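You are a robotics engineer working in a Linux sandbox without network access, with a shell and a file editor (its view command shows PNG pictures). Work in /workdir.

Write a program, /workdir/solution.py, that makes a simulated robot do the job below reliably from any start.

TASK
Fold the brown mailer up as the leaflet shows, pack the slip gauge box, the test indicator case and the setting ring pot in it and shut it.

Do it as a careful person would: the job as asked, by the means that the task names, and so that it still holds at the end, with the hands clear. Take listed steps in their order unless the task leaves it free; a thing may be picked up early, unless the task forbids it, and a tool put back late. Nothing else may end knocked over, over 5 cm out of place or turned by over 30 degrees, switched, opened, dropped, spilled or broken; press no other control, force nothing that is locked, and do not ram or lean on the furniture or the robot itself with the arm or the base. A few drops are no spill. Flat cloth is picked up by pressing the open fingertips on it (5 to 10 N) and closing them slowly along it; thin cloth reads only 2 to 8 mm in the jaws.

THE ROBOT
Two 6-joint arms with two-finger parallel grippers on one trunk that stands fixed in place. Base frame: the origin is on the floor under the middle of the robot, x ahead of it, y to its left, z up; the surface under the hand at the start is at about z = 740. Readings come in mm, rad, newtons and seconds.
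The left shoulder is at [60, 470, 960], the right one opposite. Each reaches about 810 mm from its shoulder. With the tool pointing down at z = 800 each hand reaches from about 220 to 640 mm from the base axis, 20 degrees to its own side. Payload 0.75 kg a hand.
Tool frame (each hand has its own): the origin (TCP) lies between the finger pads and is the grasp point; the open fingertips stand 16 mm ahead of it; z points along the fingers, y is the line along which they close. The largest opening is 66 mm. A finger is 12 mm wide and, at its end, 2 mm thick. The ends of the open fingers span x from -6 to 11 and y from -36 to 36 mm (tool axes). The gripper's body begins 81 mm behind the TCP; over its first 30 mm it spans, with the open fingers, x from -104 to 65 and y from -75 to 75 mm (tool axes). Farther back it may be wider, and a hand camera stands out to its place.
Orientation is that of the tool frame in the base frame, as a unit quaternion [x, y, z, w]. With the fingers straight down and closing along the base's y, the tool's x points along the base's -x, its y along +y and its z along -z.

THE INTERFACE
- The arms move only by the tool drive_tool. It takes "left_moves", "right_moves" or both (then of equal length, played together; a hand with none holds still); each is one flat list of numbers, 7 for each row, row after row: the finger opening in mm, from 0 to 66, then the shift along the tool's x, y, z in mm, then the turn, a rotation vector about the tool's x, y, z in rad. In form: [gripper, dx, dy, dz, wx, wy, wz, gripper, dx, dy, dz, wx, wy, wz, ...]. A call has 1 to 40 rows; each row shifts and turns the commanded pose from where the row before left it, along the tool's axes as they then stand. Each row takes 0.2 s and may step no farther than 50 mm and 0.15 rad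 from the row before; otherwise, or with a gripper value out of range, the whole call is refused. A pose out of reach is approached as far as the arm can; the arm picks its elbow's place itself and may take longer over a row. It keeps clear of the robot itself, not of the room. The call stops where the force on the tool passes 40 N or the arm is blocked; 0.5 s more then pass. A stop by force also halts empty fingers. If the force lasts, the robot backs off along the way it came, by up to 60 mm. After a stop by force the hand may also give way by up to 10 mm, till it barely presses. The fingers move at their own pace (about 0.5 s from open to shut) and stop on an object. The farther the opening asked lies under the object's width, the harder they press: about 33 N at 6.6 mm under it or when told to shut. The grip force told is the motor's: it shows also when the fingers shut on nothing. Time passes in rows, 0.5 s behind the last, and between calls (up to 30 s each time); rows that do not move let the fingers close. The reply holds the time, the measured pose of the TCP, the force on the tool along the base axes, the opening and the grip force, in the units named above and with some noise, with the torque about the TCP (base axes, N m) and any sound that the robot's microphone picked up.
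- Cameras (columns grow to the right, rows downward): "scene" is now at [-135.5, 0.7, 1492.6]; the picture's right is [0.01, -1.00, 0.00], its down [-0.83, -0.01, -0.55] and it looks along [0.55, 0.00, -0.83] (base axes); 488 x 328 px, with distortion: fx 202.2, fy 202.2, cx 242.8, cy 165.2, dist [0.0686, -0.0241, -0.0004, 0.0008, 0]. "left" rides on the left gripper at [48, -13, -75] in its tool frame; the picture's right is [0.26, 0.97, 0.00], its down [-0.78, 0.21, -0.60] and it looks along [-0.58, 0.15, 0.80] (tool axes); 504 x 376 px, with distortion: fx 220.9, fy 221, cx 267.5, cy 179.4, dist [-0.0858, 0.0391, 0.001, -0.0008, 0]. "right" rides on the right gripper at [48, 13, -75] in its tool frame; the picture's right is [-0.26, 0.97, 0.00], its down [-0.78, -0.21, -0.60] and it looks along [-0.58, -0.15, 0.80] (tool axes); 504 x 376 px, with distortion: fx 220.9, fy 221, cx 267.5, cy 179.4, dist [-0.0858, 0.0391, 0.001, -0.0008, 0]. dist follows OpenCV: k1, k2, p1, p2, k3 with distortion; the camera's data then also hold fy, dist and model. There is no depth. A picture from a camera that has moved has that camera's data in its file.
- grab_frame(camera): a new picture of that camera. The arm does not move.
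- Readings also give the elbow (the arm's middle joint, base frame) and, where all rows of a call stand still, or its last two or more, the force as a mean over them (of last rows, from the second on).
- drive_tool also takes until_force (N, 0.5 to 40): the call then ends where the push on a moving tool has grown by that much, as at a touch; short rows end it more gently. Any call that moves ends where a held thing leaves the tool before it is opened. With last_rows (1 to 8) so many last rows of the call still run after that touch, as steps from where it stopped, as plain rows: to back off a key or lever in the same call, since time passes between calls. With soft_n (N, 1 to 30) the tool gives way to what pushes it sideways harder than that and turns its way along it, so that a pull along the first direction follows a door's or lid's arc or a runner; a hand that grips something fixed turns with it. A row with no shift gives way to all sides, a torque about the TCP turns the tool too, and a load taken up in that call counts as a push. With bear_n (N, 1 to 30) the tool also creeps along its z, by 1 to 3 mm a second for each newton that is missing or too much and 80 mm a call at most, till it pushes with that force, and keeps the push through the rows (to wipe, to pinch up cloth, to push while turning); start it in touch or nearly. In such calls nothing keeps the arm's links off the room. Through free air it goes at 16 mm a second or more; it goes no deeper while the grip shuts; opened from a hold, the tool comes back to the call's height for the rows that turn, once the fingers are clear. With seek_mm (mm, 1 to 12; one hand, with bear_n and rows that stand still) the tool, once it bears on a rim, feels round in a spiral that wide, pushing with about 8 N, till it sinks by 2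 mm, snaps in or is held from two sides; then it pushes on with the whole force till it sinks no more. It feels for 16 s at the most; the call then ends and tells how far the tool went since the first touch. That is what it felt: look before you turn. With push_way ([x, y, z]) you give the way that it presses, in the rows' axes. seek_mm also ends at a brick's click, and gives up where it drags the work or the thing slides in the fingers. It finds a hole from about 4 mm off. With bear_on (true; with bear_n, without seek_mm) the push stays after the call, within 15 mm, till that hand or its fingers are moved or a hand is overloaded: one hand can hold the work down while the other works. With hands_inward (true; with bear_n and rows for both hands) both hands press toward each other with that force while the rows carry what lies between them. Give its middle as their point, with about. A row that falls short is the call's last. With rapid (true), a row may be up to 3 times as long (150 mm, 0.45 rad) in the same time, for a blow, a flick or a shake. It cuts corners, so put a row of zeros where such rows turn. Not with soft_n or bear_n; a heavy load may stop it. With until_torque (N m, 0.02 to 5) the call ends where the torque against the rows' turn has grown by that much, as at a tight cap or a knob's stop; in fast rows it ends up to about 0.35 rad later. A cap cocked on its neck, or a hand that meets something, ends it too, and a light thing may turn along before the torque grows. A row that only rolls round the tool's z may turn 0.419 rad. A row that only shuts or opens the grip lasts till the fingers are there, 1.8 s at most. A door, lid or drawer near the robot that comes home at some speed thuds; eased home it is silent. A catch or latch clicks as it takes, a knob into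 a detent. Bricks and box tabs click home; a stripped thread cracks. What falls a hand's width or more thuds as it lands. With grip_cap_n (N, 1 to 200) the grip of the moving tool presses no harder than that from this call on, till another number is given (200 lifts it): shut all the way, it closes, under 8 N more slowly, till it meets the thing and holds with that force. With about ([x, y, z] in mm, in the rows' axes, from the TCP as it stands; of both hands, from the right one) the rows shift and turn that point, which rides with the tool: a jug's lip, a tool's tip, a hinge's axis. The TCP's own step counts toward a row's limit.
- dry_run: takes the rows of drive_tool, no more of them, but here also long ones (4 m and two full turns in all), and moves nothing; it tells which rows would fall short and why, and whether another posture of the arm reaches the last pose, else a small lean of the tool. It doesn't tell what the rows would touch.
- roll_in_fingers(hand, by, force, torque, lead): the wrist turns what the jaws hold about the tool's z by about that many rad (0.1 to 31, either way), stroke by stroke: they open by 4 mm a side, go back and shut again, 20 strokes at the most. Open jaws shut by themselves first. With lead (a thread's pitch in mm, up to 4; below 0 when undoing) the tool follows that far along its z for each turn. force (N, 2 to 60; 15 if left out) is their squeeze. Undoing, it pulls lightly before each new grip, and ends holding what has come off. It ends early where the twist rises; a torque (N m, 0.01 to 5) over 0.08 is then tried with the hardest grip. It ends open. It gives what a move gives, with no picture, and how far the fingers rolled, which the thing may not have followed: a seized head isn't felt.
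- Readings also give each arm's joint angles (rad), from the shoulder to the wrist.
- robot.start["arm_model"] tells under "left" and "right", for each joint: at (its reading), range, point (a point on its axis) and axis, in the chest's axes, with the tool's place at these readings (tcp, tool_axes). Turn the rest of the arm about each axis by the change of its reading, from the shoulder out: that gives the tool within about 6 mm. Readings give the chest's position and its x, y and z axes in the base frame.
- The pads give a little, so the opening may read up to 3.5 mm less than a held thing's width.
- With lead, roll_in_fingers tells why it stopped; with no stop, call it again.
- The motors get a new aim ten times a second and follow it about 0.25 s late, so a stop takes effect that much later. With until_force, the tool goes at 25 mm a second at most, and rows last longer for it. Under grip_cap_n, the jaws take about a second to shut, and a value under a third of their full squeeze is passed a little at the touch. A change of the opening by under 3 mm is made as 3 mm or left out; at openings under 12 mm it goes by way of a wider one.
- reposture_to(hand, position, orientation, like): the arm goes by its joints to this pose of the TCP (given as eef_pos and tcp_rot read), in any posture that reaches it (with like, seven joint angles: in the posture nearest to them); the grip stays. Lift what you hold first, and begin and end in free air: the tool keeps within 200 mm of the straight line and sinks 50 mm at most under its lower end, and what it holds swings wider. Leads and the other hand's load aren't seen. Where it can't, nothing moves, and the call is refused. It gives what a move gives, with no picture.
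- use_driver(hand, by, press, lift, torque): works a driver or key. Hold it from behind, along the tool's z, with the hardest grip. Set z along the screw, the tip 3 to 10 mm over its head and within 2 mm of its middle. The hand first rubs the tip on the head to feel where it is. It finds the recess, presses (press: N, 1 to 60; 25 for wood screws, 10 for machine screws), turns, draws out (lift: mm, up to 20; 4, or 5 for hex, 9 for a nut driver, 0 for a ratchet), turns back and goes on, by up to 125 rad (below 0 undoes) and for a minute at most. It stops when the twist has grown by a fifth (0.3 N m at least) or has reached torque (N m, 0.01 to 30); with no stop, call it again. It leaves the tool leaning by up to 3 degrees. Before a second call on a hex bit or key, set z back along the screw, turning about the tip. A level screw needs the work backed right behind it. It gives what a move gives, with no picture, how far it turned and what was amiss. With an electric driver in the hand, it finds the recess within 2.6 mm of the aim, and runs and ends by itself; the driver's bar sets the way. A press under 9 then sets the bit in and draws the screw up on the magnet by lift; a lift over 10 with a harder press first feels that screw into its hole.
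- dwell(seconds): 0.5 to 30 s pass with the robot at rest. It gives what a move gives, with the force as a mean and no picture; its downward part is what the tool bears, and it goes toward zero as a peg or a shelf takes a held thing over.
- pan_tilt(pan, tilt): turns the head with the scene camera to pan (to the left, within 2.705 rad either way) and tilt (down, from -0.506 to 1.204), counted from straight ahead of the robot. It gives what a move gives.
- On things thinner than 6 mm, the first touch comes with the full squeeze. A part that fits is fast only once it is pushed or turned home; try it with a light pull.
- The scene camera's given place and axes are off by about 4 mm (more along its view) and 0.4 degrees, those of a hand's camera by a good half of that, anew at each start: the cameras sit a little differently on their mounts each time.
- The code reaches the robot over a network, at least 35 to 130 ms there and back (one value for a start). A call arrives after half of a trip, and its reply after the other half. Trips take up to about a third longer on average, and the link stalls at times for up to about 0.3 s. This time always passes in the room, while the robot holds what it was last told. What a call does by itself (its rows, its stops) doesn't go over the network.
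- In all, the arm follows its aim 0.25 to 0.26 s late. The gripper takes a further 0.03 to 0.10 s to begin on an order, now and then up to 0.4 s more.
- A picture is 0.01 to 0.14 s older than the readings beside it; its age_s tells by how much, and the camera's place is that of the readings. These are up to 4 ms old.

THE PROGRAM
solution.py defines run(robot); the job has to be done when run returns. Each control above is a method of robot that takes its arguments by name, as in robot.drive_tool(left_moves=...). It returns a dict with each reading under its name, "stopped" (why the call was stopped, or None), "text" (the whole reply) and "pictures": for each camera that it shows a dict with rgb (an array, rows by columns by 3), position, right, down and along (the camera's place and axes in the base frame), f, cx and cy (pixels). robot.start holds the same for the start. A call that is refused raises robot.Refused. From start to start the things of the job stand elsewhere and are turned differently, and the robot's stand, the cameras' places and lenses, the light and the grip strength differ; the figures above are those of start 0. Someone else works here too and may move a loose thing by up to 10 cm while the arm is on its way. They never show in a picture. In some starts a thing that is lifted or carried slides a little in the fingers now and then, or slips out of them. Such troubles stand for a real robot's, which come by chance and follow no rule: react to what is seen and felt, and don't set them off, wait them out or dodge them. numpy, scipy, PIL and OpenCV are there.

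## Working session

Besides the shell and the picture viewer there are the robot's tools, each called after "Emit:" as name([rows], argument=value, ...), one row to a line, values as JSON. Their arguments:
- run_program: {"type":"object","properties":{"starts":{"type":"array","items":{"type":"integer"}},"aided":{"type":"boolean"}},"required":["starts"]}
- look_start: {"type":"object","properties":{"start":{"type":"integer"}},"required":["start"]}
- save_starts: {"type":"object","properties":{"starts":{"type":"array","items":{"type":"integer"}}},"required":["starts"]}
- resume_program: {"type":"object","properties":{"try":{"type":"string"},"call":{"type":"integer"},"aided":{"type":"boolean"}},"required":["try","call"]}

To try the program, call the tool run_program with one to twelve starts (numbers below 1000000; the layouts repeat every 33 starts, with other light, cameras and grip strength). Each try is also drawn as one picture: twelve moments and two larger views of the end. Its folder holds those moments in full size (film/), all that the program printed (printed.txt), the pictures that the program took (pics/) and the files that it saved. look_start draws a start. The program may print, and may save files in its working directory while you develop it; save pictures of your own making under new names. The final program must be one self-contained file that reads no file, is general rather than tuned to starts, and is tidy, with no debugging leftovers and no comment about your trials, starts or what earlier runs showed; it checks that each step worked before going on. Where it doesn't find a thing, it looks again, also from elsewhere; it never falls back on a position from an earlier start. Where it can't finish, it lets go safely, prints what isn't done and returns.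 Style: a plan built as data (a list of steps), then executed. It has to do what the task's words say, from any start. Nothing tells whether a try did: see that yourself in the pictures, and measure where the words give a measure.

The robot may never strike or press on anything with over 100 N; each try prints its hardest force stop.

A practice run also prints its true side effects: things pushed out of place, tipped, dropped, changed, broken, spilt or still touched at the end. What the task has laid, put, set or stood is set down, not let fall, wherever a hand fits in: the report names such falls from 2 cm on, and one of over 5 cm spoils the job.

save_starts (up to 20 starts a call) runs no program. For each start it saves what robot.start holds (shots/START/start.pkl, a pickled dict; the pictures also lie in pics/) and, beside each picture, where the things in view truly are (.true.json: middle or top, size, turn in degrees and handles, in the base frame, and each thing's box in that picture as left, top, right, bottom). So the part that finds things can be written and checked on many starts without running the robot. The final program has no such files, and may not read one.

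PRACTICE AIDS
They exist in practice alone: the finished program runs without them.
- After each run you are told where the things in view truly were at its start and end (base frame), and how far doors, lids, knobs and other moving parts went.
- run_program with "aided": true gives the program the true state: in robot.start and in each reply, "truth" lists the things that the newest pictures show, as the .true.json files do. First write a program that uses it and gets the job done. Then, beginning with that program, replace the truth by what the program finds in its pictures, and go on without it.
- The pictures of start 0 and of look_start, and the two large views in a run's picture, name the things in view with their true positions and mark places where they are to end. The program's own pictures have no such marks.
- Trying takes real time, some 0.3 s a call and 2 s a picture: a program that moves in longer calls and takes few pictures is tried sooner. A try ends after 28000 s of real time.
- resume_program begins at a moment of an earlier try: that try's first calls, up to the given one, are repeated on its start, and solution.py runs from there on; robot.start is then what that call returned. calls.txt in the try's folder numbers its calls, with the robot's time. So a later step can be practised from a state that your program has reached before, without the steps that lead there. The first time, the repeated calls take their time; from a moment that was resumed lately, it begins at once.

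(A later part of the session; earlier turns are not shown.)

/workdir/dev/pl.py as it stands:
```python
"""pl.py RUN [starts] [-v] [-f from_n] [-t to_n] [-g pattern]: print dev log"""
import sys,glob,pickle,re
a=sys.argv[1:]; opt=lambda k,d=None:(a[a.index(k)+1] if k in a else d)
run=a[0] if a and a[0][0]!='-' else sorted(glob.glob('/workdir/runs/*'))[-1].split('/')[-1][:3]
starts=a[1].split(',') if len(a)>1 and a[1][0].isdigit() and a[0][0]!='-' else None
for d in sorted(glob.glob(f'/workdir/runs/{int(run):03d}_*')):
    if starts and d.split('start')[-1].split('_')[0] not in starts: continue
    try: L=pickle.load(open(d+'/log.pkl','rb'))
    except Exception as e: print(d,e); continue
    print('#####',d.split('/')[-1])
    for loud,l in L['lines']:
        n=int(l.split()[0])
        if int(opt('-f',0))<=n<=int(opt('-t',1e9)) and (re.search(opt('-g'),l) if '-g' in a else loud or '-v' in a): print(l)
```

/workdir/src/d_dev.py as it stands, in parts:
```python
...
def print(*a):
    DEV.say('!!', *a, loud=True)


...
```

Emit:
run_program(starts=[33,34,35,37,38,40,41,46], aided=true)

```text
start 33: the program ran to its end; ended at 981 s after 599 calls; force stops 0; side effects: none; picture: runs/077_start33/film.png
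truly, at the start (base frame, mm): brown mailer middle [403.0, -262.0, 741.0], turned -102.0 degrees; slip gauge box middle [440.0, 222.0, 754.0], turned 4.0 degrees; brown mailer inside top [407.0, -262.0, 743.0], turned -102.0 degrees; test indicator case middle [440.0, 142.0, 754.0], turned -5.0 degrees; setting ring pot middle [440.0, 64.0, 754.0], turned 0.0 degrees; outgoing tray middle [440.0, 142.0, 747.0], turned 0.0 degrees; brown mailer left front ear middle [347.0, -128.0, 741.0], turned to -0.0 degrees (shut 90.0, open 0.0); brown mailer left outer wall middle [428.0, -139.0, 741.0], turned to -0.0 degrees (shut 90.0, open 0.0); brown mailer front wall middle [322.0, -245.0, 741.0], turned to 0.0 degrees (shut 90.0, open 0.0); brown mailer left wall top middle [434.0, -110.0, 741.0], turned to 0.0 degrees (shut 90.0, open 0.0); red banana plug middle [602.0, 195.0, 746.0], turned -90.0 degrees; brown mailer left inner wall middle [440.0, -81.0, 741.0], turned to 0.0 degrees (shut 90.0, open 0.0); red banana plug middle [602.0, 235.0, 746.0], turned -90.0 degrees; brown mailer left back ear middle [507.0, -161.0, 741.0], turned to 0.0 degrees (shut 90.0, open 0.0); brown mailer back wall middle [484.0, -278.0, 741.0], turned to -0.0 degrees (shut 90.0, open 0.0); yellow banana plug middle [602.0, 280.0, 746.0], turned -90.0 degrees
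truly, at the end (base frame, mm): brown mailer left wall top middle [389.0, -32.0, 795.0], turned to 79.7 degrees (shut 90.0, open 0.0); brown mailer right wall top middle [380.0, -222.0, 795.0], turned to 79.7 degrees (shut 90.0, open 0.0); brown mailer left lid wing middle [389.0, -39.0, 773.0], turned to 88.8 degrees (shut 90.0, open 0.0); brown mailer right lid wing middle [381.0, -214.0, 773.0], turned to 88.8 degrees (shut 90.0, open 0.0); brown mailer left inner wall middle [389.0, -35.0, 770.0], turned to 99.4 degrees (shut 90.0, open 0.0); brown mailer left outer wall middle [389.0, -28.0, 768.0], turned to 89.6 degrees (shut 90.0, open 0.0); brown mailer right inner wall middle [380.0, -218.0, 770.0], turned to 99.4 degrees (shut 90.0, open 0.0); brown mailer right outer wall middle [380.0, -225.0, 768.0], turned to 89.6 degrees (shut 90.0, open 0.0); brown mailer lid middle [385.0, -127.0, 792.0], turned to 91.5 degrees (shut 90.0, open 0.0); brown mailer front wall middle [328.0, -124.0, 768.0], turned to 89.4 degrees (shut 90.0, open 0.0); brown mailer tuck flap middle [331.0, -124.0, 767.0], turned to 88.0 degrees (shut 90.0, open 0.0); brown mailer back wall middle [440.0, -129.0, 768.0], turned to 90.9 degrees (shut 90.0, open 0.0); outgoing tray middle [442.0, 157.0, 747.0], turned 1.0 degrees; red banana plug middle [602.0, 195.0, 746.0], turned -90.0 degrees; red banana plug middle [602.0, 235.0, 746.0], turned -90.0 degrees; yellow banana plug middle [602.0, 280.0, 746.0], turned -90.0 degrees
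truly, parts that move: brown mailer left front ear turns from 90 (shut) to 0 (open) degrees: -0 at the start, -0 to 156.8 on the way, 89.5 at the end; brown mailer left outer wall turns from 90 (shut) to 0 (open) degrees: -0 at the start, -0 to 90.5 on the way, 89.6 at the end; brown mailer front wall turns from 90 (shut) to 0 (open) degrees: 0 at the start, 0 to 91.1 on the way, 89.4 at the end; brown mailer left wall top turns from 90 (shut) to 0 (open) degrees: 0 at the start, -0.3 to 98.7 on the way, 79.7 at the end; brown mailer left inner wall turns from 90 (shut) to 0 (open) degrees: 0 at the start, 0 to 109.7 on the way, 99.4 at the end; brown mailer left back ear turns from 90 (shut) to 0 (open) degrees: 0 at the start, -76.6 to 153.1 on the way, 89.5 at the end; brown mailer back wall turns from 90 (shut) to 0 (open) degrees: -0 at the start, -0 to 161.7 on the way, 90.9 at the end; brown mailer right front ear turns from 90 (shut) to 0 (open) degrees: -0 at the start, -0 to 151.9 on the way, 89.5 at the end

start 34: the program ran to its end; ended at 329 s after 237 calls; force stops 0; side effects: parcel tray was pushed out of place; picture: runs/077_start34/film.png
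truly, at the start (base frame, mm): brown mailer middle [305.0, -253.0, 741.0], turned -70.0 degrees; slip gauge box middle [523.0, 75.0, 754.0], turned -94.0 degrees; brown mailer inside top [308.0, -252.0, 743.0], turned -70.0 degrees; test indicator case middle [444.0, 86.0, 754.0], turned -103.0 degrees; setting ring pot middle [367.0, 97.0, 754.0], turned -98.0 degrees; brown mailer back wall middle [383.0, -225.0, 741.0], turned to -0.0 degrees (shut 90.0, open 0.0); brown mailer right back ear middle [423.0, -337.0, 741.0], turned to 0.0 degrees (shut 90.0, open 0.0); brown mailer lid middle [459.0, -197.0, 741.0], turned to -0.0 degrees (shut 90.0, open 0.0); brown mailer right lid wing middle [497.0, -296.0, 741.0], turned to 0.0 degrees (shut 90.0, open 0.0); brown mailer right outer wall middle [348.0, -371.0, 741.0], turned to -0.0 degrees (shut 90.0, open 0.0); brown mailer right wall top middle [358.0, -399.0, 741.0], turned to 0.0 degrees (shut 90.0, open 0.0); brown mailer right inner wall middle [368.0, -426.0, 741.0], turned to 0.0 degrees (shut 90.0, open 0.0); brown mailer left back ear middle [340.0, -113.0, 741.0], turned to 0.0 degrees (shut 90.0, open 0.0); brown mailer tuck flap middle [532.0, -170.0, 741.0], turned to -0.0 degrees (shut 90.0, open 0.0); brown mailer front wall middle [227.0, -282.0, 741.0], turned to 0.0 degrees (shut 90.0, open 0.0); brown mailer left lid wing middle [424.0, -96.0, 741.0], turned to 0.0 degrees (shut 90.0, open 0.0)
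truly, at the end (base frame, mm): brown mailer middle [392.0, -56.0, 742.0], turned -147.0 degrees; slip gauge box middle [442.0, 359.0, 754.0], turned -88.0 degrees; brown mailer inside top [394.0, -60.0, 743.0], turned -147.0 degrees; test indicator case middle [362.0, 361.0, 754.0], turned -97.0 degrees; setting ring pot middle [284.0, 364.0, 754.0], turned -92.0 degrees; brown mailer right back ear middle [335.0, -190.0, 742.0], turned to 0.1 degrees (shut 90.0, open 0.0); brown mailer left front ear middle [448.0, 77.0, 742.0], turned to 0.0 degrees (shut 90.0, open 0.0); brown mailer right lid wing middle [392.0, -253.0, 742.0], turned to -0.0 degrees (shut 90.0, open 0.0); brown mailer front wall middle [347.0, 13.0, 742.0], turned to 0.0 degrees (shut 90.0, open 0.0); brown mailer back wall middle [437.0, -126.0, 742.0], turned to -0.0 degrees (shut 90.0, open 0.0); brown mailer right outer wall middle [286.0, -124.0, 742.0], turned to 0.0 degrees (shut 90.0, open 0.0); brown mailer lid middle [481.0, -195.0, 742.0], turned to 0.0 degrees (shut 90.0, open 0.0); brown mailer right wall top middle [261.0, -140.0, 742.0], turned to 0.2 degrees (shut 90.0, open 0.0); brown mailer right inner wall middle [237.0, -156.0, 742.0], turned to -0.0 degrees (shut 90.0, open 0.0); brown mailer left outer wall middle [497.0, 11.0, 742.0], turned to 0.0 degrees (shut 90.0, open 0.0); brown mailer left wall top middle [522.0, 27.0, 742.0], turned to 0.2 degrees (shut 90.0, open 0.0)
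truly, parts that move: brown mailer back wall turns from 90 (shut) to 0 (open) degrees: -0 at the start, -0 to -0 on the way, -0 at the end; brown mailer right back ear turns from 90 (shut) to 0 (open) degrees: 0 at the start, 0 to 0.1 on the way, 0.1 at the end; brown mailer lid turns from 90 (shut) to 0 (open) degrees: -0 at the start, -0 to -0 on the way, 0 at the end; brown mailer right lid wing turns from 90 (shut) to 0 (open) degrees: 0 at the start, 0 to 0 on the way, -0 at the end; brown mailer right outer wall turns from 90 (shut) to 0 (open) degrees: -0 at the start, -0 to -0 on the way, 0 at the end; brown mailer right wall top turns from 90 (shut) to 0 (open) degrees: 0 at the start, 0 to 0.2 on the way, 0.2 at the end; brown mailer right inner wall turns from 90 (shut) to 0 (open) degrees: 0 at the start, 0 to 0 on the way, -0 at the end; brown mailer left back ear turns from 90 (shut) to 0 (open) degrees: 0 at the start, 0 to 0 on the way, 0 at the end

start 35: the program ran to its end; ended at 991 s after 588 calls; force stops 0; side effects: none; picture: runs/077_start35/film.png
truly, at the start (base frame, mm): brown mailer middle [398.0, -346.0, 741.0], turned -82.0 degrees; slip gauge box middle [577.0, 41.0, 754.0], turned -98.0 degrees; brown mailer inside top [402.0, -345.0, 743.0], turned -82.0 degrees; test indicator case middle [499.0, 58.0, 754.0], turned -107.0 degrees; setting ring pot middle [422.0, 75.0, 754.0], turned -102.0 degrees; brown mailer back wall middle [480.0, -335.0, 741.0], turned to -0.0 degrees (shut 90.0, open 0.0); brown mailer right outer wall middle [415.0, -470.0, 741.0], turned to -0.0 degrees (shut 90.0, open 0.0); brown mailer front wall middle [316.0, -357.0, 741.0], turned to 0.0 degrees (shut 90.0, open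 0.0); brown mailer right back ear middle [495.0, -453.0, 741.0], turned to 0.0 degrees (shut 90.0, open 0.0); brown mailer right wall top middle [419.0, -499.0, 741.0], turned to 0.0 degrees (shut 90.0, open 0.0); brown mailer right front ear middle [333.0, -476.0, 741.0], turned to -0.0 degrees (shut 90.0, open 0.0); brown mailer lid middle [561.0, -323.0, 741.0], turned to -0.0 degrees (shut 90.0, open 0.0); brown mailer left outer wall middle [381.0, -222.0, 741.0], turned to -0.0 degrees (shut 90.0, open 0.0); brown mailer right inner wall middle [423.0, -528.0, 741.0], turned to 0.0 degrees (shut 90.0, open 0.0); brown mailer left back ear middle [462.0, -216.0, 741.0], turned to 0.0 degrees (shut 90.0, open 0.0); brown mailer right lid wing middle [577.0, -428.0, 741.0], turned to 0.0 degrees (shut 90.0, open 0.0)
truly, at the end (base frame, mm): brown mailer left wall top middle [390.0, -87.0, 795.0], turned to 78.6 degrees (shut 90.0, open 0.0); brown mailer right wall top middle [383.0, -277.0, 795.0], turned to 79.7 degrees (shut 90.0, open 0.0); brown mailer left lid wing middle [390.0, -94.0, 773.0], turned to 88.8 degrees (shut 90.0, open 0.0); brown mailer right lid wing middle [383.0, -269.0, 773.0], turned to 88.8 degrees (shut 90.0, open 0.0); brown mailer left inner wall middle [390.0, -90.0, 770.0], turned to 100.4 degrees (shut 90.0, open 0.0); brown mailer left outer wall middle [391.0, -83.0, 768.0], turned to 89.6 degrees (shut 90.0, open 0.0); brown mailer right inner wall middle [383.0, -273.0, 770.0], turned to 99.4 degrees (shut 90.0, open 0.0); brown mailer right outer wall middle [383.0, -280.0, 768.0], turned to 89.6 degrees (shut 90.0, open 0.0); brown mailer lid middle [387.0, -182.0, 792.0], turned to 91.5 degrees (shut 90.0, open 0.0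); brown mailer front wall middle [330.0, -180.0, 768.0], turned to 89.4 degrees (shut 90.0, open 0.0); brown mailer tuck flap middle [333.0, -180.0, 767.0], turned to 88.0 degrees (shut 90.0, open 0.0); brown mailer back wall middle [443.0, -184.0, 768.0], turned to 90.9 degrees (shut 90.0, open 0.0); outgoing tray middle [498.0, 61.0, 747.0], turned -103.0 degrees; red banana plug middle [552.0, 195.0, 746.0], turned -90.0 degrees; red banana plug middle [552.0, 235.0, 746.0], turned -89.0 degrees; black banana plug middle [552.0, -575.0, 746.0], turned -90.0 degrees
truly, parts that move: brown mailer back wall turns from 90 (shut) to 0 (open) degrees: -0 at the start, -0 to 161.5 on the way, 90.9 at the end; brown mailer right outer wall turns from 90 (shut) to 0 (open) degrees: -0 at the start, -0 to 90.5 on the way, 89.6 at the end; brown mailer front wall turns from 90 (shut) to 0 (open) degrees: 0 at the start, 0 to 91.3 on the way, 89.4 at the end; brown mailer right back ear turns from 90 (shut) to 0 (open) degrees: 0 at the start, -42.5 to 157.2 on the way, 89.5 at the end; brown mailer right wall top turns from 90 (shut) to 0 (open) degrees: 0 at the start, 0 to 99 on the way, 79.7 at the end; brown mailer right front ear turns from 90 (shut) to 0 (open) degrees: -0 at the start, -0 to 152.2 on the way, 89.5 at the end; brown mailer lid turns from 90 (shut) to 0 (open) degrees: -0 at the start, -0 to 91.5 on the way, 91.5 at the end; brown mailer left outer wall turns from 90 (shut) to 0 (open) degrees: -0 at the start, -0.1 to 90.5 on the way, 89.6 at the end

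start 37: the program ran to its end; ended at 1028 s after 619 calls; force stops 0; side effects: none; picture: runs/077_start37/film.png
truly, at the start (base frame, mm): brown mailer middle [387.0, -242.0, 741.0], turned -88.0 degrees; slip gauge box middle [567.0, 33.0, 754.0], turned -89.0 degrees; brown mailer inside top [391.0, -242.0, 743.0], turned -88.0 degrees; test indicator case middle [487.0, 37.0, 754.0], turned -98.0 degrees; setting ring pot middle [410.0, 42.0, 754.0], turned -93.0 degrees; brown mailer front wall middle [304.0, -245.0, 741.0], turned to 0.0 degrees (shut 90.0, open 0.0); brown mailer right front ear middle [310.0, -365.0, 741.0], turned to -0.0 degrees (shut 90.0, open 0.0); brown mailer right outer wall middle [392.0, -367.0, 741.0], turned to -0.0 degrees (shut 90.0, open 0.0); brown mailer right wall top middle [393.0, -397.0, 741.0], turned to 0.0 degrees (shut 90.0, open 0.0); brown mailer left inner wall middle [381.0, -58.0, 741.0], turned to 0.0 degrees (shut 90.0, open 0.0); brown mailer right inner wall middle [394.0, -426.0, 741.0], turned to 0.0 degrees (shut 90.0, open 0.0); brown mailer left wall top middle [382.0, -88.0, 741.0], turned to 0.0 degrees (shut 90.0, open 0.0); brown mailer left front ear middle [301.0, -126.0, 741.0], turned to -0.0 degrees (shut 90.0, open 0.0); brown mailer right back ear middle [473.0, -359.0, 741.0], turned to 0.0 degrees (shut 90.0, open 0.0); brown mailer back wall middle [470.0, -239.0, 741.0], turned to -0.0 degrees (shut 90.0, open 0.0); brown mailer left outer wall middle [383.0, -117.0, 741.0], turned to -0.0 degrees (shut 90.0, open 0.0)
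truly, at the end (base frame, mm): brown mailer left wall top middle [384.0, -88.0, 795.0], turned to 79.7 degrees (shut 90.0, open 0.0); brown mailer right wall top middle [385.0, -279.0, 795.0], turned to 79.7 degrees (shut 90.0, open 0.0); brown mailer left lid wing middle [385.0, -96.0, 773.0], turned to 88.8 degrees (shut 90.0, open 0.0); brown mailer left outer wall middle [384.0, -85.0, 768.0], turned to 89.6 degrees (shut 90.0, open 0.0); brown mailer left inner wall middle [384.0, -92.0, 770.0], turned to 99.4 degrees (shut 90.0, open 0.0); brown mailer right lid wing middle [385.0, -271.0, 773.0], turned to 88.8 degrees (shut 90.0, open 0.0); brown mailer right inner wall middle [385.0, -275.0, 770.0], turned to 99.4 degrees (shut 90.0, open 0.0); brown mailer right outer wall middle [385.0, -282.0, 768.0], turned to 89.6 degrees (shut 90.0, open 0.0); brown mailer lid middle [385.0, -184.0, 792.0], turned to 91.4 degrees (shut 90.0, open 0.0); brown mailer front wall middle [328.0, -184.0, 768.0], turned to 89.4 degrees (shut 90.0, open 0.0); brown mailer tuck flap middle [331.0, -184.0, 767.0], turned to 88.0 degrees (shut 90.0, open 0.0); brown mailer back wall middle [441.0, -183.0, 768.0], turned to 90.9 degrees (shut 90.0, open 0.0); outgoing tray middle [493.0, 37.0, 747.0], turned -93.0 degrees; red banana plug middle [552.0, 195.0, 746.0], turned -90.0 degrees; red banana plug middle [552.0, 235.0, 746.0], turned -90.0 degrees; black banana plug middle [552.0, -575.0, 746.0], turned -90.0 degrees
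truly, parts that move: brown mailer front wall turns from 90 (shut) to 0 (open) degrees: 0 at the start, 0 to 91.5 on the way, 89.4 at the end; brown mailer right front ear turns from 90 (shut) to 0 (open) degrees: -0 at the start, -0 to 155.2 on the way, 89.5 at the end; brown mailer right outer wall turns from 90 (shut) to 0 (open) degrees: -0 at the start, -0 to 90.5 on the way, 89.6 at the end; brown mailer right wall top turns from 90 (shut) to 0 (open) degrees: 0 at the start, 0 to 98.2 on the way, 79.7 at the end; brown mailer left inner wall turns from 90 (shut) to 0 (open) degrees: 0 at the start, 0 to 110.3 on the way, 99.4 at the end; brown mailer right inner wall turns from 90 (shut) to 0 (open) degrees: 0 at the start, 0 to 110.6 on the way, 99.4 at the end; brown mailer left wall top turns from 90 (shut) to 0 (open) degrees: 0 at the start, -0.3 to 98.7 on the way, 79.7 at the end; brown mailer left front ear turns from 90 (shut) to 0 (open) degrees: -0 at the start, -0 to 156.7 on the way, 89.5 at the end

start 38: the program ran to its end; ended at 1034 s after 635 calls; force stops 0; side effects: none; picture: runs/077_start38/film.png
truly, at the start (base frame, mm): brown mailer middle [403.0, -304.0, 741.0], turned -82.0 degrees; slip gauge box middle [395.0, 57.0, 754.0], turned 97.0 degrees; brown mailer inside top [407.0, -303.0, 743.0], turned -82.0 degrees; test indicator case middle [475.0, 61.0, 754.0], turned 88.0 degrees; setting ring pot middle [553.0, 65.0, 754.0], turned 93.0 degrees; brown mailer front wall middle [321.0, -315.0, 741.0], turned to 0.0 degrees (shut 90.0, open 0.0); brown mailer left front ear middle [306.0, -197.0, 741.0], turned to -0.0 degrees (shut 90.0, open 0.0); brown mailer left outer wall middle [386.0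, -180.0, 741.0], turned to -0.0 degrees (shut 90.0, open 0.0); brown mailer back wall middle [485.0, -293.0, 741.0], turned to -0.0 degrees (shut 90.0, open 0.0); brown mailer right front ear middle [338.0, -434.0, 741.0], turned to -0.0 degrees (shut 90.0, open 0.0); outgoing tray middle [475.0, 61.0, 747.0], turned 93.0 degrees; brown mailer left wall top middle [382.0, -151.0, 741.0], turned to 0.0 degrees (shut 90.0, open 0.0); brown mailer right outer wall middle [420.0, -428.0, 741.0], turned to -0.0 degrees (shut 90.0, open 0.0); brown mailer left back ear middle [468.0, -174.0, 741.0], turned to 0.0 degrees (shut 90.0, open 0.0); brown mailer left inner wall middle [378.0, -122.0, 741.0], turned to 0.0 degrees (shut 90.0, open 0.0); brown mailer right wall top middle [424.0, -457.0, 741.0], turned to 0.0 degrees (shut 90.0, open 0.0)
truly, at the end (base frame, mm): brown mailer left wall top middle [374.0, -63.0, 795.0], turned to 79.8 degrees (shut 90.0, open 0.0); brown mailer right wall top middle [366.0, -253.0, 795.0], turned to 79.8 degrees (shut 90.0, open 0.0); brown mailer left lid wing middle [374.0, -71.0, 773.0], turned to 88.8 degrees (shut 90.0, open 0.0); brown mailer left outer wall middle [375.0, -60.0, 768.0], turned to 89.6 degrees (shut 90.0, open 0.0); brown mailer right lid wing middle [367.0, -246.0, 773.0], turned to 88.8 degrees (shut 90.0, open 0.0); brown mailer left inner wall middle [374.0, -67.0, 770.0], turned to 99.3 degrees (shut 90.0, open 0.0); brown mailer right inner wall middle [366.0, -250.0, 770.0], turned to 99.3 degrees (shut 90.0, open 0.0); brown mailer right outer wall middle [366.0, -257.0, 768.0], turned to 89.6 degrees (shut 90.0, open 0.0); brown mailer lid middle [371.0, -158.0, 792.0], turned to 91.5 degrees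 (shut 90.0, open 0.0); brown mailer front wall middle [314.0, -156.0, 768.0], turned to 89.4 degrees (shut 90.0, open 0.0); brown mailer tuck flap middle [317.0, -156.0, 767.0], turned to 88.0 degrees (shut 90.0, open 0.0); brown mailer back wall middle [426.0, -161.0, 768.0], turned to 90.9 degrees (shut 90.0, open 0.0); outgoing tray middle [473.0, 62.0, 747.0], turned 91.0 degrees; red banana plug middle [552.0, 195.0, 746.0], turned -90.0 degrees; red banana plug middle [552.0, 235.0, 746.0], turned -90.0 degrees; yellow banana plug middle [552.0, 280.0, 746.0], turned -90.0 degrees
truly, parts that move: brown mailer front wall turns from 90 (shut) to 0 (open) degrees: 0 at the start, 0 to 91.3 on the way, 89.4 at the end; brown mailer left front ear turns from 90 (shut) to 0 (open) degrees: -0 at the start, -0 to 156.2 on the way, 89.5 at the end; brown mailer left outer wall turns from 90 (shut) to 0 (open) degrees: -0 at the start, -0 to 90.5 on the way, 89.6 at the end; brown mailer back wall turns from 90 (shut) to 0 (open) degrees: -0 at the start, -0 to 160.7 on the way, 90.9 at the end; brown mailer right front ear turns from 90 (shut) to 0 (open) degrees: -0 at the start, -0 to 156.9 on the way, 89.5 at the end; brown mailer left wall top turns from 90 (shut) to 0 (open) degrees: 0 at the start, -0.3 to 99 on the way, 79.8 at the end; brown mailer right outer wall turns from 90 (shut) to 0 (open) degrees: -0 at the start, -0.1 to 90.5 on the way, 89.6 at the end; brown mailer left back ear turns from 90 (shut) to 0 (open) degrees: 0 at the start, -73.4 to 151.2 on the way, 89.5 at the end

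start 40: the program ran to its end; ended at 346 s after 234 calls; force stops 0; side effects: parcel tray was pushed out of place; picture: runs/077_start40/film.png
truly, at the start (base frame, mm): brown mailer middle [361.0, -150.0, 741.0], turned -81.0 degrees; slip gauge box middle [567.0, 130.0, 754.0], turned -91.0 degrees; brown mailer inside top [365.0, -149.0, 743.0], turned -81.0 degrees; test indicator case middle [487.0, 136.0, 754.0], turned -100.0 degrees; setting ring pot middle [410.0, 143.0, 754.0], turned -95.0 degrees; brown mailer left inner wall middle [333.0, 32.0, 741.0], turned to 0.0 degrees (shut 90.0, open 0.0); brown mailer left wall top middle [338.0, 3.0, 741.0], turned to 0.0 degrees (shut 90.0, open 0.0); brown mailer left outer wall middle [342.0, -26.0, 741.0], turned to -0.0 degrees (shut 90.0, open 0.0); outgoing tray middle [487.0, 136.0, 747.0], turned -95.0 degrees; brown mailer left back ear middle [424.0, -19.0, 741.0], turned to 0.0 degrees (shut 90.0, open 0.0); brown mailer right outer wall middle [379.0, -273.0, 741.0], turned to -0.0 degrees (shut 90.0, open 0.0); brown mailer left front ear middle [262.0, -44.0, 741.0], turned to -0.0 degrees (shut 90.0, open 0.0); brown mailer back wall middle [443.0, -137.0, 741.0], turned to -0.0 degrees (shut 90.0, open 0.0); brown mailer right wall top middle [384.0, -303.0, 741.0], turned to 0.0 degrees (shut 90.0, open 0.0); brown mailer front wall middle [279.0, -162.0, 741.0], turned to 0.0 degrees (shut 90.0, open 0.0); brown mailer right back ear middle [459.0, -256.0, 741.0], turned to 0.0 degrees (shut 90.0, open 0.0)
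truly, at the end (base frame, mm): brown mailer middle [435.0, -86.0, 741.0], turned -93.0 degrees; slip gauge box middle [471.0, 362.0, 754.0], turned -86.0 degrees; brown mailer inside top [439.0, -87.0, 743.0], turned -93.0 degrees; test indicator case middle [391.0, 362.0, 754.0], turned -95.0 degrees; setting ring pot middle [313.0, 362.0, 754.0], turned -89.0 degrees; brown mailer left front ear middle [368.0, 37.0, 759.0], turned to -0.0 degrees (shut 90.0, open 0.0); brown mailer front wall middle [360.0, -82.0, 760.0], turned to 45.5 degrees (shut 90.0, open 0.0); brown mailer left outer wall middle [442.0, 39.0, 742.0], turned to 0.5 degrees (shut 90.0, open 0.0); brown mailer left wall top middle [444.0, 68.0, 742.0], turned to -0.3 degrees (shut 90.0, open 0.0); brown mailer left lid wing middle [493.0, 17.0, 851.0], turned to 0.1 degrees (shut 90.0, open 0.0); brown mailer left inner wall middle [446.0, 98.0, 742.0], turned to 0.2 degrees (shut 90.0, open 0.0); brown mailer lid middle [487.0, -89.0, 849.0], turned to 0.7 degrees (shut 90.0, open 0.0); brown mailer right lid wing middle [480.0, -195.0, 851.0], turned to 0.2 degrees (shut 90.0, open 0.0); brown mailer back wall middle [491.0, -89.0, 768.0], turned to 92.2 degrees (shut 90.0, open 0.0); brown mailer left back ear middle [514.0, 23.0, 767.0], turned to -41.8 degrees (shut 90.0, open 0.0); brown mailer tuck flap middle [482.0, -89.0, 927.0], turned to 1.4 degrees (shut 90.0, open 0.0)
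truly, parts that move: brown mailer left inner wall turns from 90 (shut) to 0 (open) degrees: 0 at the start, 0 to 0.3 on the way, 0.2 at the end; brown mailer left wall top turns from 90 (shut) to 0 (open) degrees: 0 at the start, -0.3 to 0.2 on the way, -0.3 at the end; brown mailer left outer wall turns from 90 (shut) to 0 (open) degrees: -0 at the start, -0 to 1.6 on the way, 0.5 at the end; brown mailer left back ear turns from 90 (shut) to 0 (open) degrees: 0 at the start, -75 to 0 on the way, -41.8 at the end; brown mailer right outer wall turns from 90 (shut) to 0 (open) degrees: -0 at the start, -0 to 3.1 on the way, 0 at the end; brown mailer left front ear turns from 90 (shut) to 0 (open) degrees: -0 at the start, -0 to -0 on the way, -0 at the end; brown mailer back wall turns from 90 (shut) to 0 (open) degrees: -0 at the start, -0 to 161.2 on the way, 92.2 at the end; brown mailer right wall top turns from 90 (shut) to 0 (open) degrees: 0 at the start, 0 to 0 on the way, 0 at the end

start 41: the program ran to its end; ended at 1001 s after 598 calls; force stops 0; side effects: none; picture: runs/077_start41/film.png
truly, at the start (base frame, mm): brown mailer middle [432.0, -245.0, 741.0], turned -132.0 degrees; slip gauge box middle [372.0, 101.0, 754.0], turned 177.0 degrees; brown mailer inside top [435.0, -247.0, 743.0], turned -132.0 degrees; test indicator case middle [382.0, 180.0, 754.0], turned 168.0 degrees; setting ring pot middle [392.0, 257.0, 754.0], turned 173.0 degrees; brown mailer front wall middle [370.0, -189.0, 741.0], turned to 0.0 degrees (shut 90.0, open 0.0); brown mailer right front ear middle [291.0, -279.0, 741.0], turned to -0.0 degrees (shut 90.0, open 0.0); brown mailer right outer wall middle [349.0, -338.0, 741.0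], turned to -0.0 degrees (shut 90.0, open 0.0); outgoing tray middle [382.0, 180.0, 747.0], turned 173.0 degrees; brown mailer back wall middle [494.0, -300.0, 741.0], turned to -0.0 degrees (shut 90.0, open 0.0); brown mailer left front ear middle [451.0, -101.0, 741.0], turned to -0.0 degrees (shut 90.0, open 0.0); brown mailer left outer wall middle [515.0, -151.0, 741.0], turned to -0.0 degrees (shut 90.0, open 0.0); brown mailer right wall top middle [329.0, -360.0, 741.0], turned to 0.0 degrees (shut 90.0, open 0.0); brown mailer right back ear middle [413.0, -388.0, 741.0], turned to 0.0 degrees (shut 90.0, open 0.0); brown mailer left wall top middle [535.0, -129.0, 741.0], turned to 0.0 degrees (shut 90.0, open 0.0); brown mailer right inner wall middle [309.0, -382.0, 741.0], turned to 0.0 degrees (shut 90.0, open 0.0)
truly, at the end (base frame, mm): brown mailer left wall top middle [384.0, -5.0, 795.0], turned to 80.0 degrees (shut 90.0, open 0.0); brown mailer right wall top middle [380.0, -195.0, 795.0], turned to 79.7 degrees (shut 90.0, open 0.0); brown mailer left lid wing middle [384.0, -13.0, 773.0], turned to 88.8 degrees (shut 90.0, open 0.0); brown mailer right lid wing middle [381.0, -187.0, 773.0], turned to 88.8 degrees (shut 90.0, open 0.0); brown mailer left inner wall middle [384.0, -9.0, 770.0], turned to 99.1 degrees (shut 90.0, open 0.0); brown mailer left outer wall middle [384.0, -2.0, 768.0], turned to 89.6 degrees (shut 90.0, open 0.0); brown mailer right inner wall middle [380.0, -191.0, 770.0], turned to 99.4 degrees (shut 90.0, open 0.0); brown mailer right outer wall middle [380.0, -199.0, 768.0], turned to 89.6 degrees (shut 90.0, open 0.0); brown mailer lid middle [383.0, -100.0, 792.0], turned to 91.4 degrees (shut 90.0, open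 0.0); brown mailer front wall middle [326.0, -99.0, 768.0], turned to 89.4 degrees (shut 90.0, open 0.0); brown mailer tuck flap middle [329.0, -99.0, 767.0], turned to 88.1 degrees (shut 90.0, open 0.0); brown mailer back wall middle [438.0, -101.0, 768.0], turned to 90.9 degrees (shut 90.0, open 0.0); outgoing tray middle [379.0, 188.0, 747.0], turned 174.0 degrees; red banana plug middle [552.0, 245.0, 746.0], turned -90.0 degrees; red banana plug middle [552.0, 285.0, 746.0], turned -90.0 degrees; yellow banana plug middle [552.0, 330.0, 746.0], turned -90.0 degrees
truly, parts that move: brown mailer front wall turns from 90 (shut) to 0 (open) degrees: 0 at the start, 0 to 91.1 on the way, 89.4 at the end; brown mailer right front ear turns from 90 (shut) to 0 (open) degrees: -0 at the start, -0 to 152.3 on the way, 89.5 at the end; brown mailer right outer wall turns from 90 (shut) to 0 (open) degrees: -0 at the start, -0 to 90.5 on the way, 89.6 at the end; brown mailer back wall turns from 90 (shut) to 0 (open) degrees: -0 at the start, -0 to 161.4 on the way, 90.9 at the end; brown mailer left front ear turns from 90 (shut) to 0 (open) degrees: -0 at the start, -0 to 159.6 on the way, 89.5 at the end; brown mailer left outer wall turns from 90 (shut) to 0 (open) degrees: -0 at the start, -0.1 to 90.5 on the way, 89.6 at the end; brown mailer right wall top turns from 90 (shut) to 0 (open) degrees: 0 at the start, 0 to 98.2 on the way, 79.7 at the end; brown mailer right back ear turns from 90 (shut) to 0 (open) degrees: 0 at the start, -75.8 to 149.9 on the way, 89.5 at the end

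start 46: the program ran to its end; ended at 905 s after 570 calls; force stops 0; side effects: parcel tray was pushed out of place; picture: runs/077_start46/film.png
truly, at the start (base frame, mm): brown mailer middle [417.0, -262.0, 741.0], turned -79.0 degrees; slip gauge box middle [415.0, 21.0, 754.0], turned -153.0 degrees; brown mailer inside top [421.0, -261.0, 743.0], turned -79.0 degrees; test indicator case middle [384.0, 94.0, 754.0], turned -162.0 degrees; setting ring pot middle [354.0, 166.0, 754.0], turned -157.0 degrees; outgoing tray middle [384.0, 94.0, 747.0], turned -157.0 degrees; brown mailer left inner wall middle [381.0, -81.0, 741.0], turned to 0.0 degrees (shut 90.0, open 0.0); brown mailer left wall top middle [387.0, -110.0, 741.0], turned to 0.0 degrees (shut 90.0, open 0.0); brown mailer left front ear middle [313.0, -161.0, 741.0], turned to -0.0 degrees (shut 90.0, open 0.0); red banana plug middle [552.0, 145.0, 746.0], turned -90.0 degrees; brown mailer left outer wall middle [393.0, -139.0, 741.0], turned to -0.0 degrees (shut 90.0, open 0.0); brown mailer front wall middle [336.0, -278.0, 741.0], turned to 0.0 degrees (shut 90.0, open 0.0); red banana plug middle [552.0, 185.0, 746.0], turned -90.0 degrees; brown mailer left back ear middle [474.0, -128.0, 741.0], turned to 0.0 degrees (shut 90.0, open 0.0); yellow banana plug middle [552.0, 230.0, 746.0], turned -90.0 degrees; yellow banana plug middle [552.0, 270.0, 746.0], turned -90.0 degrees
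truly, at the end (base frame, mm): brown mailer middle [400.0, -18.0, 741.0], turned -90.0 degrees; slip gauge box middle [402.0, -68.0, 753.0], turned 180.0 degrees; brown mailer inside top [404.0, -18.0, 743.0], turned -90.0 degrees; test indicator case middle [402.0, 33.0, 753.0], turned 178.0 degrees; setting ring pot middle [352.0, 218.0, 754.0], turned -94.0 degrees; brown mailer left lid wing middle [456.0, 88.0, 851.0], turned to 0.1 degrees (shut 90.0, open 0.0); brown mailer right lid wing middle [455.0, -125.0, 851.0], turned to -0.3 degrees (shut 90.0, open 0.0); brown mailer tuck flap middle [455.0, -18.0, 927.0], turned to 1.3 degrees (shut 90.0, open 0.0); brown mailer left wall top middle [400.0, 77.0, 795.0], turned to 80.2 degrees (shut 90.0, open 0.0); brown mailer right wall top middle [399.0, -113.0, 795.0], turned to 79.6 degrees (shut 90.0, open 0.0); brown mailer lid middle [456.0, -18.0, 849.0], turned to -0.2 degrees (shut 90.0, open 0.0); brown mailer left outer wall middle [400.0, 81.0, 768.0], turned to 89.6 degrees (shut 90.0, open 0.0); brown mailer left inner wall middle [400.0, 73.0, 770.0], turned to 98.9 degrees (shut 90.0, open 0.0); brown mailer right inner wall middle [399.0, -109.0, 770.0], turned to 99.5 degrees (shut 90.0, open 0.0); brown mailer right outer wall middle [399.0, -117.0, 768.0], turned to 89.6 degrees (shut 90.0, open 0.0); brown mailer right front ear middle [367.0, -113.0, 767.0], turned to 89.5 degrees (shut 90.0, open 0.0)
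truly, parts that move: brown mailer left inner wall turns from 90 (shut) to 0 (open) degrees: 0 at the start, 0 to 109.3 on the way, 98.9 at the end; brown mailer left wall top turns from 90 (shut) to 0 (open) degrees: 0 at the start, -0.3 to 99.1 on the way, 80.2 at the end; brown mailer left front ear turns from 90 (shut) to 0 (open) degrees: -0 at the start, -0 to 157.5 on the way, 89.5 at the end; brown mailer left outer wall turns from 90 (shut) to 0 (open) degrees: -0 at the start, -0 to 90.5 on the way, 89.6 at the end; brown mailer front wall turns from 90 (shut) to 0 (open) degrees: 0 at the start, 0 to 91 on the way, 89.8 at the end; brown mailer left back ear turns from 90 (shut) to 0 (open) degrees: 0 at the start, -75.9 to 151.4 on the way, 89.5 at the end; brown mailer back wall turns from 90 (shut) to 0 (open) degrees: -0 at the start, -0 to 161.5 on the way, 90.2 at the end; brown mailer right front ear turns from 90 (shut) to 0 (open) degrees: -0 at the start, -0 to 157.9 on the way, 89.5 at the end
```

```bash
cd /workdir; python3 dev/pl.py 077 -g '!!|Trace|real|seesaw|item' | cut -c1-190
```

```text
##### 077_start33
187 seesaw 24 23.2
424 item [51.9  5.9 13. ] 1.0 0
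450 item [-49.1   3.1  13. ] 0.0 0
476 item [ 4.  -1.9 13. ] 30.0 0
599 !! The mailer is folded, packed and shut.
599 real 1463 s, cpu 23 s, pics 163
##### 077_start34
87 !! slide the blank between the hands: a pose was out of reach
108 !! slide the blank between the hands: a pose was out of reach
129 !! slide the blank between the hands: a pose was out of reach
150 !! slide the blank between the hands: a pose was out of reach
171 !! slide the blank between the hands: a pose was out of reach
192 !! slide the blank between the hands: a pose was out of reach
237 !! Stopped (slide the blank between the hands). Not done: slide the blank between the hands; get to know the arms at the site; break the front and back creases; stand the back wall up; t
237 real 411 s, cpu 15 s, pics 84
##### 077_start35
174 seesaw 24 23.6
413 item [53.  3. 13.] -3.0 0
439 item [-50.   2.  13.] -2.0 0
465 item [ 2. -5. 13.] -31.0 0
588 !! The mailer is folded, packed and shut.
588 real 1546 s, cpu 23 s, pics 159
##### 077_start37
176 seesaw 24 23.9
412 item [53.1  7.1 13. ] -1.0 0
438 item [-48.9   3.9  13. ] -4.0 0
456 !! pack the setting ring pot: stopped in row 17 (left hand): the held thing left the tool
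496 item [ 8.   1.9 13. ] -42.0 0
619 !! The mailer is folded, packed and shut.
619 real 1492 s, cpu 23 s, pics 169
##### 077_start38
214 seesaw 24 24.0
460 item [53.  3. 13.] -2.0 0
486 item [-49.   3.  13.] -1.0 0
512 item [ 4. -6. 13.] 29.0 0
635 !! The mailer is folded, packed and shut.
635 real 1629 s, cpu 26 s, pics 173
##### 077_start40
176 seesaw 24 23.9
224 !! turn the box to face the robot: the mailer is not where it was
228 !! backing off: a pose was out of reach
234 !! Stopped (the left hand has no clear way). Not done: turn the box to face the robot; fold the left ears in; fold the right ears in; roll the right wall and lock it; roll the left wall 
234 real 461 s, cpu 10 s, pics 75
##### 077_start41
186 seesaw 24 23.6
423 item [51.1  8.1 13. ] 0.0 0
449 item [-48.9   4.9  13. ] -1.0 0
475 item [ 3.  -1.1 13. ] 0.0 0
598 !! The mailer is folded, packed and shut.
598 real 1477 s, cpu 24 s, pics 163
##### 077_start46
187 seesaw 24 23.9
424 item [50.  2. 13.] 0.0 0
450 item [-51.   2.  13.] -2.0 0
471 !! pack the setting ring pot: the mailer is not where it was
496 !! pack the setting ring pot: the setting ring pot is not between the fingers
525 !! pack the setting ring pot: the mailer is not where it was
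554 !! pack the setting ring pot: the mailer is not where it was
570 !! Stopped (pack the setting ring pot). Not done: pack the setting ring pot; crease the tuck flap; fold the wings in and lower the lid; shut the lid; clear the tray's place; slide the tr
570 real 1189 s, cpu 21 s, pics 168
```

```bash
cd /workdir; python3 dev/pl.py 077 34 -v -f 60 -t 112 | cut -c1-170; python3 dev/pl.py 077 40 -v -f 214 | cut -c1-170;  python3 dev/pl.py 077 46 -v -f 455 -t 530| cut -c1-130; python3 dev/pl.py 077 37 -v -f 444 -t 497| cut -c1-130; python3 - <<'E'
import pickle
for r,n in (('34',87),('40',228)):
    L=pickle.load(open(f'/workdir/runs/077_start{r}/log.pkl','rb')); l=L['log'][n-1]; print(l[1],{k:len(v)//7 for k,v in l[2].items()},[x for x in l[3]['text'].split('\n') if 'reach' in x],l[3]['left_joint angles'],l[3]['right_joint angles'],l[3]['left_eef_pos'],l[3]['right_eef_pos'])
E
```

```text
##### 077_start34
64 look [ 301.2 -252.7  -69.4] err [ 0.6 -0.6  0. ] [95. 97. 92.]  | err 
64 == slide the tray aside  t=117
66 tray [442.   89.3 173. ] 0.83 [444.0, 86.0, 747.0]
71  slid l -621,296,6 e2,1,1 F2,2,-3 g2.5 box-1,-0,-0 t0 
75 tray [358.  363.7 177. ] 0.45 [362.0, 362.0, 747.0]
81 look [ 301.3 -252.5  -69.4] err [ 0.7 -0.4  0. ] [94. 98. 92.]  | err 
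81 == slide the blank between the hands  t=150
85 glance [-0.2  0.4 -0.1] [94. 98.] 200 true [-0.7  0.4 -0. ]
87 !! slide the blank between the hands: a pose was out of reach
87  trouble l -126,-4,5 e0,0,0 F-8,-1,12 g0.0 box0,-1,-0 t0 
87  trouble r 128,5,4 e0,0,0 F0,2,7 g0.0 box0,-1,-0 t0 
102 look [ 300.2 -253.9  -69.8] err [ 0.5  0.3 -0.4] [95. 97. 91.]  | err 
102 == slide the blank between the hands 1 t=172
106 glance [-0.3  0.2 -0. ] [95. 96.] 201 true [-0.5 -0.3  0.4]
108 !! slide the blank between the hands: a pose was out of reach
108  trouble l -126,-3,5 e0,0,0 F-0,-1,8 g0.0 box0,-1,0 t0 
108  trouble r 128,6,5 e0,0,0 F1,-1,7 g0.0 box0,-1,0 t0 
##### 077_start40
214 look [ 405.9  -37.3 -154.9] err [-0.3 -0.4 -0.2] [91. 80. 84.] F=41 B=98 lbe=-42 rbe=-42 | err 
214 == turn the box to face the robot  t=322
217 glance [-0.1  0.3 -0. ] [89. 92.] 286 true [0.3 0.4 0.2]
219  front l -52,-70,23 e0,10,12 F-1,3,9 g2.1 box1,-6,1 t0 F=75 B=96 lbe=-42
224 glance [12.  -2.3 -0.5] [94. 92.] 308 true [10.2 -2.9 -0.7]
224 !! turn the box to face the robot: the mailer is not where it was
224  trouble l -51,-46,25 e2,9,8 F-0,2,12 g2.1 box3,10,-1 t0 F=90 B=94 lbe=-42
224  trouble r 99,-45,218 e-0,2,4 F-1,1,-0 g66.0 box3,10,-1 t0 F=90 B=94 lbe=-42
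228 !! backing off: a pose was out of reach
234 !! Stopped (the left hand has no clear way). Not done: turn the box to face the robot; fold the left ears in; fold the right ears in; roll the right wall and lock it;
234 real 461 s, cpu 10 s, pics 75
##### 077_start46
456 look [394.5 -13.8 -90.1] err [-0.1  0.3 -0.4] [93. 87. 91.] F=90 B=90 lfe=90 lbe=90 lo=90 lt=80 li=99 rfe=90 rbe=90 ro=90 rt=8
456 == pack the setting ring pot  t=728
460 found sett [308.3 258.3   0. ] 0.76 [-6.7  3.3 -0. ] 0
460 grasp (0, 0) 10
463 found sett [307.7 258.3   0. ] 0.79 [-7.3  3.3 -0. ] 0
463 grasp (0, 0) 10
467  grip l -274,-87,11 e-2,0,-3 F-3,-2,5 g40.6 box0,0,0 t0 F=90 B=90 lfe=90 lt=80 li=99 ri=100
470 glance [12.9  0.   0.2] [94. 45.] 296 true [ 0.1 -0.3  0.4]
471 !! pack the setting ring pot: the mailer is not where it was
471  trouble l -273,-88,11 e-1,-1,-3 F-1,-2,5 g40.6 box0,0,0 t0 F=90 B=90 lfe=90 lo=90 lt=80 li=99
471  trouble r 547,-66,280 e1,-2,-0 F1,1,0 g65.7 box0,0,0 t0 F=90 B=90 lfe=90 lo=90 lt=80 li=99
485 look [394.3 -13.9 -90. ] err [-0.3  0.2 -0.4] [93. 88. 93.] F=90 B=90 lfe=90 lbe=90 lo=90 lt=80 li=99 rfe=90 rbe=90 ro=90 rt=8
485 == pack the setting ring pot 1 t=775
489 found sett [307.7 257.    0. ] 0.76 [-6.3  3.  -0. ] 0
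489 grasp (0, 0) 10
492 found sett [307. 257.   0.] 0.79 [-7.  3. -0.] 0
492 grasp (0, 0) 10
496 !! pack the setting ring pot: the setting ring pot is not between the fingers
496  trouble l -272,-88,13 e-1,-1,-1 F-2,-2,1 g0.0 box0,0,0 t0 F=90 B=90 lfe=90 lt=80 li=99 ri=100
496  trouble r 545,-65,282 e-1,-1,2 F-1,1,-0 g65.7 box0,0,0 t0 F=90 B=90 lfe=90 lt=80 li=99 ri=100
510 look [394.6 -13.9 -90. ] err [-0.   0.2 -0.4] [93. 89. 92.] F=90 B=90 lfe=90 lbe=90 lo=90 lt=80 li=99 rfe=90 rbe=90 ro=90 rt=8
510 == pack the setting ring pot 2 t=812
514 found sett [350.3 219.7   0. ] 0.75 [-5.7  3.7 -0. ] 0
514 grasp (330, 0) 10
517 found sett [349.  220.3   0. ] 0.78 [-7.   4.3 -0. ] 0
517 grasp (330, 0) 10
521  grip l -235,-45,14 e-1,1,0 F-1,-1,4 g40.6 box0,0,0 t0 F=90 B=90 lfe=90 lt=80 li=99
524 glance [12.8 -0.2  0. ] [92. 53.] 316 true [ 0.  -0.2  0.4]
525 !! pack the setting ring pot: the mailer is not where it was
525  trouble l -234,-47,15 e0,-1,1 F-1,-0,0 g40.6 box0,0,0 t0 F=90 B=90 lfe=90 lo=90 lt=80 li=99 ri=100
525  trouble r 547,-67,280 e1,-3,0 F0,2,-0 g65.7 box0,0,0 t0 F=90 B=90 lfe=90 lo=90 lt=80 li=99 ri=100
##### 077_start37
444 look [395.7 -12.8 -90. ] err [ 1.4 -0.2  0.5] [93. 87. 87.] F=90 B=91 lfe=90 lbe=90 lo=90 lt=80 li=99 rfe=90 rbe=90 ro=90 rt=8
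444 == pack the setting ring pot  t=719
448 found sett [312. 361.   0.] 0.77 [10. -4. -0.] 0
448 grasp (30, 0) 10
451 found sett [310.  361.7   0. ] 0.80 [ 8.  -3.3 -0. ] 0
451 grasp (30, 0) 10
455  grip l -375,-87,13 e-0,-1,-0 F-1,-1,5 g40.3 box-0,-1,-0 t0 F=90 B=91 lt=80 li=99
456 !! pack the setting ring pot: stopped in row 17 (left hand): the held thing left the tool
456  trouble l -164,-43,80 e0,0,0 F1,0,-0 g0.0 box-0,-1,-0 t0 F=90 B=91 lt=80 li=99 ro=90 rt=80 ri=99
456  trouble r 549,-69,281 e0,0,0 F-1,0,1 g65.9 box-0,-1,-0 t0 F=90 B=91 lt=80 li=99 ro=90 rt=80 ri=99
470 look [395.4 -12.7 -90. ] err [ 1.1 -0.1  0.5] [93. 92. 89.] F=90 B=91 lfe=90 lbe=90 lo=90 lt=80 li=99 rfe=90 rbe=90 ro=90 rt=8
470 == pack the setting ring pot 1 t=760
474 found sett [344.  172.3   0. ] 0.12 [  5.  -13.7  -0. ] 0
477 found sett [390.4  37.3   0. ] 0.21 [  51.4 -148.7   -0. ] 0
480 found sett [344.4 181.5   0. ] 0.45 [ 5.4 -4.5 -0. ] 0
480 grasp (330, 0) 11
483 found sett [343.7 178.8   0. ] 0.51 [ 4.7 -7.2 -0. ] 0
483 grasp (330, 0) 11
487  grip l -194,-52,12 e-2,-0,-1 F-2,-2,2 g40.6 box-0,-1,-0 t0 F=90 B=91 lfe=90 lt=80 li=99 ri=99
490 glance [1.5 1.3 0.4] [96. 76.] 354 true [-1.1  0.1 -0.5]
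492  down l 7,-0,17 e2,3,6 F-7,-4,8 g40.6 box-0,-1,-0 t0 F=90 B=91 lfe=90 lo=90 lt=80 li=99 ro=90 rt=80 ri=99
496 found sett [395.7 -20.1   0. ] 0.58 [ 1.7 -5.1  0. ] 0
496 item [ 8.   1.9 13. ] -42.0 0
drive_tool {'left_moves': 4, 'right_moves': 4} ["left hand out of reach, approached as far as the arm can: row 4 (row 4: the arm would meet the robot's body; short by 8.0 mm and 0.017 rad)"] [1.208, 0.976, 0.0, 1.087, 0.316, 0.623, -0.644] [0.218, 0.3, 0.0, 2.44, 0.707, 0.229, -1.295] [252.1, -138.4, 762.5] [353.7, -374.6, 760.5]
drive_tool {'left_moves': 4} ["left hand out of reach, approached as far as the arm can: row 1 (row 1: the arm can't take that pose from this posture; short by 0.0 mm and 0.052 rad)"] [0.979, 0.909, 0.0, 1.082, 0.168, 0.97, 2.442] [0.623, -0.033, 0.0, 1.979, 0.405, 0.78, -0.806] [362.6, -29.9, 780.3] [364.0, -183.8, 980.0]
```

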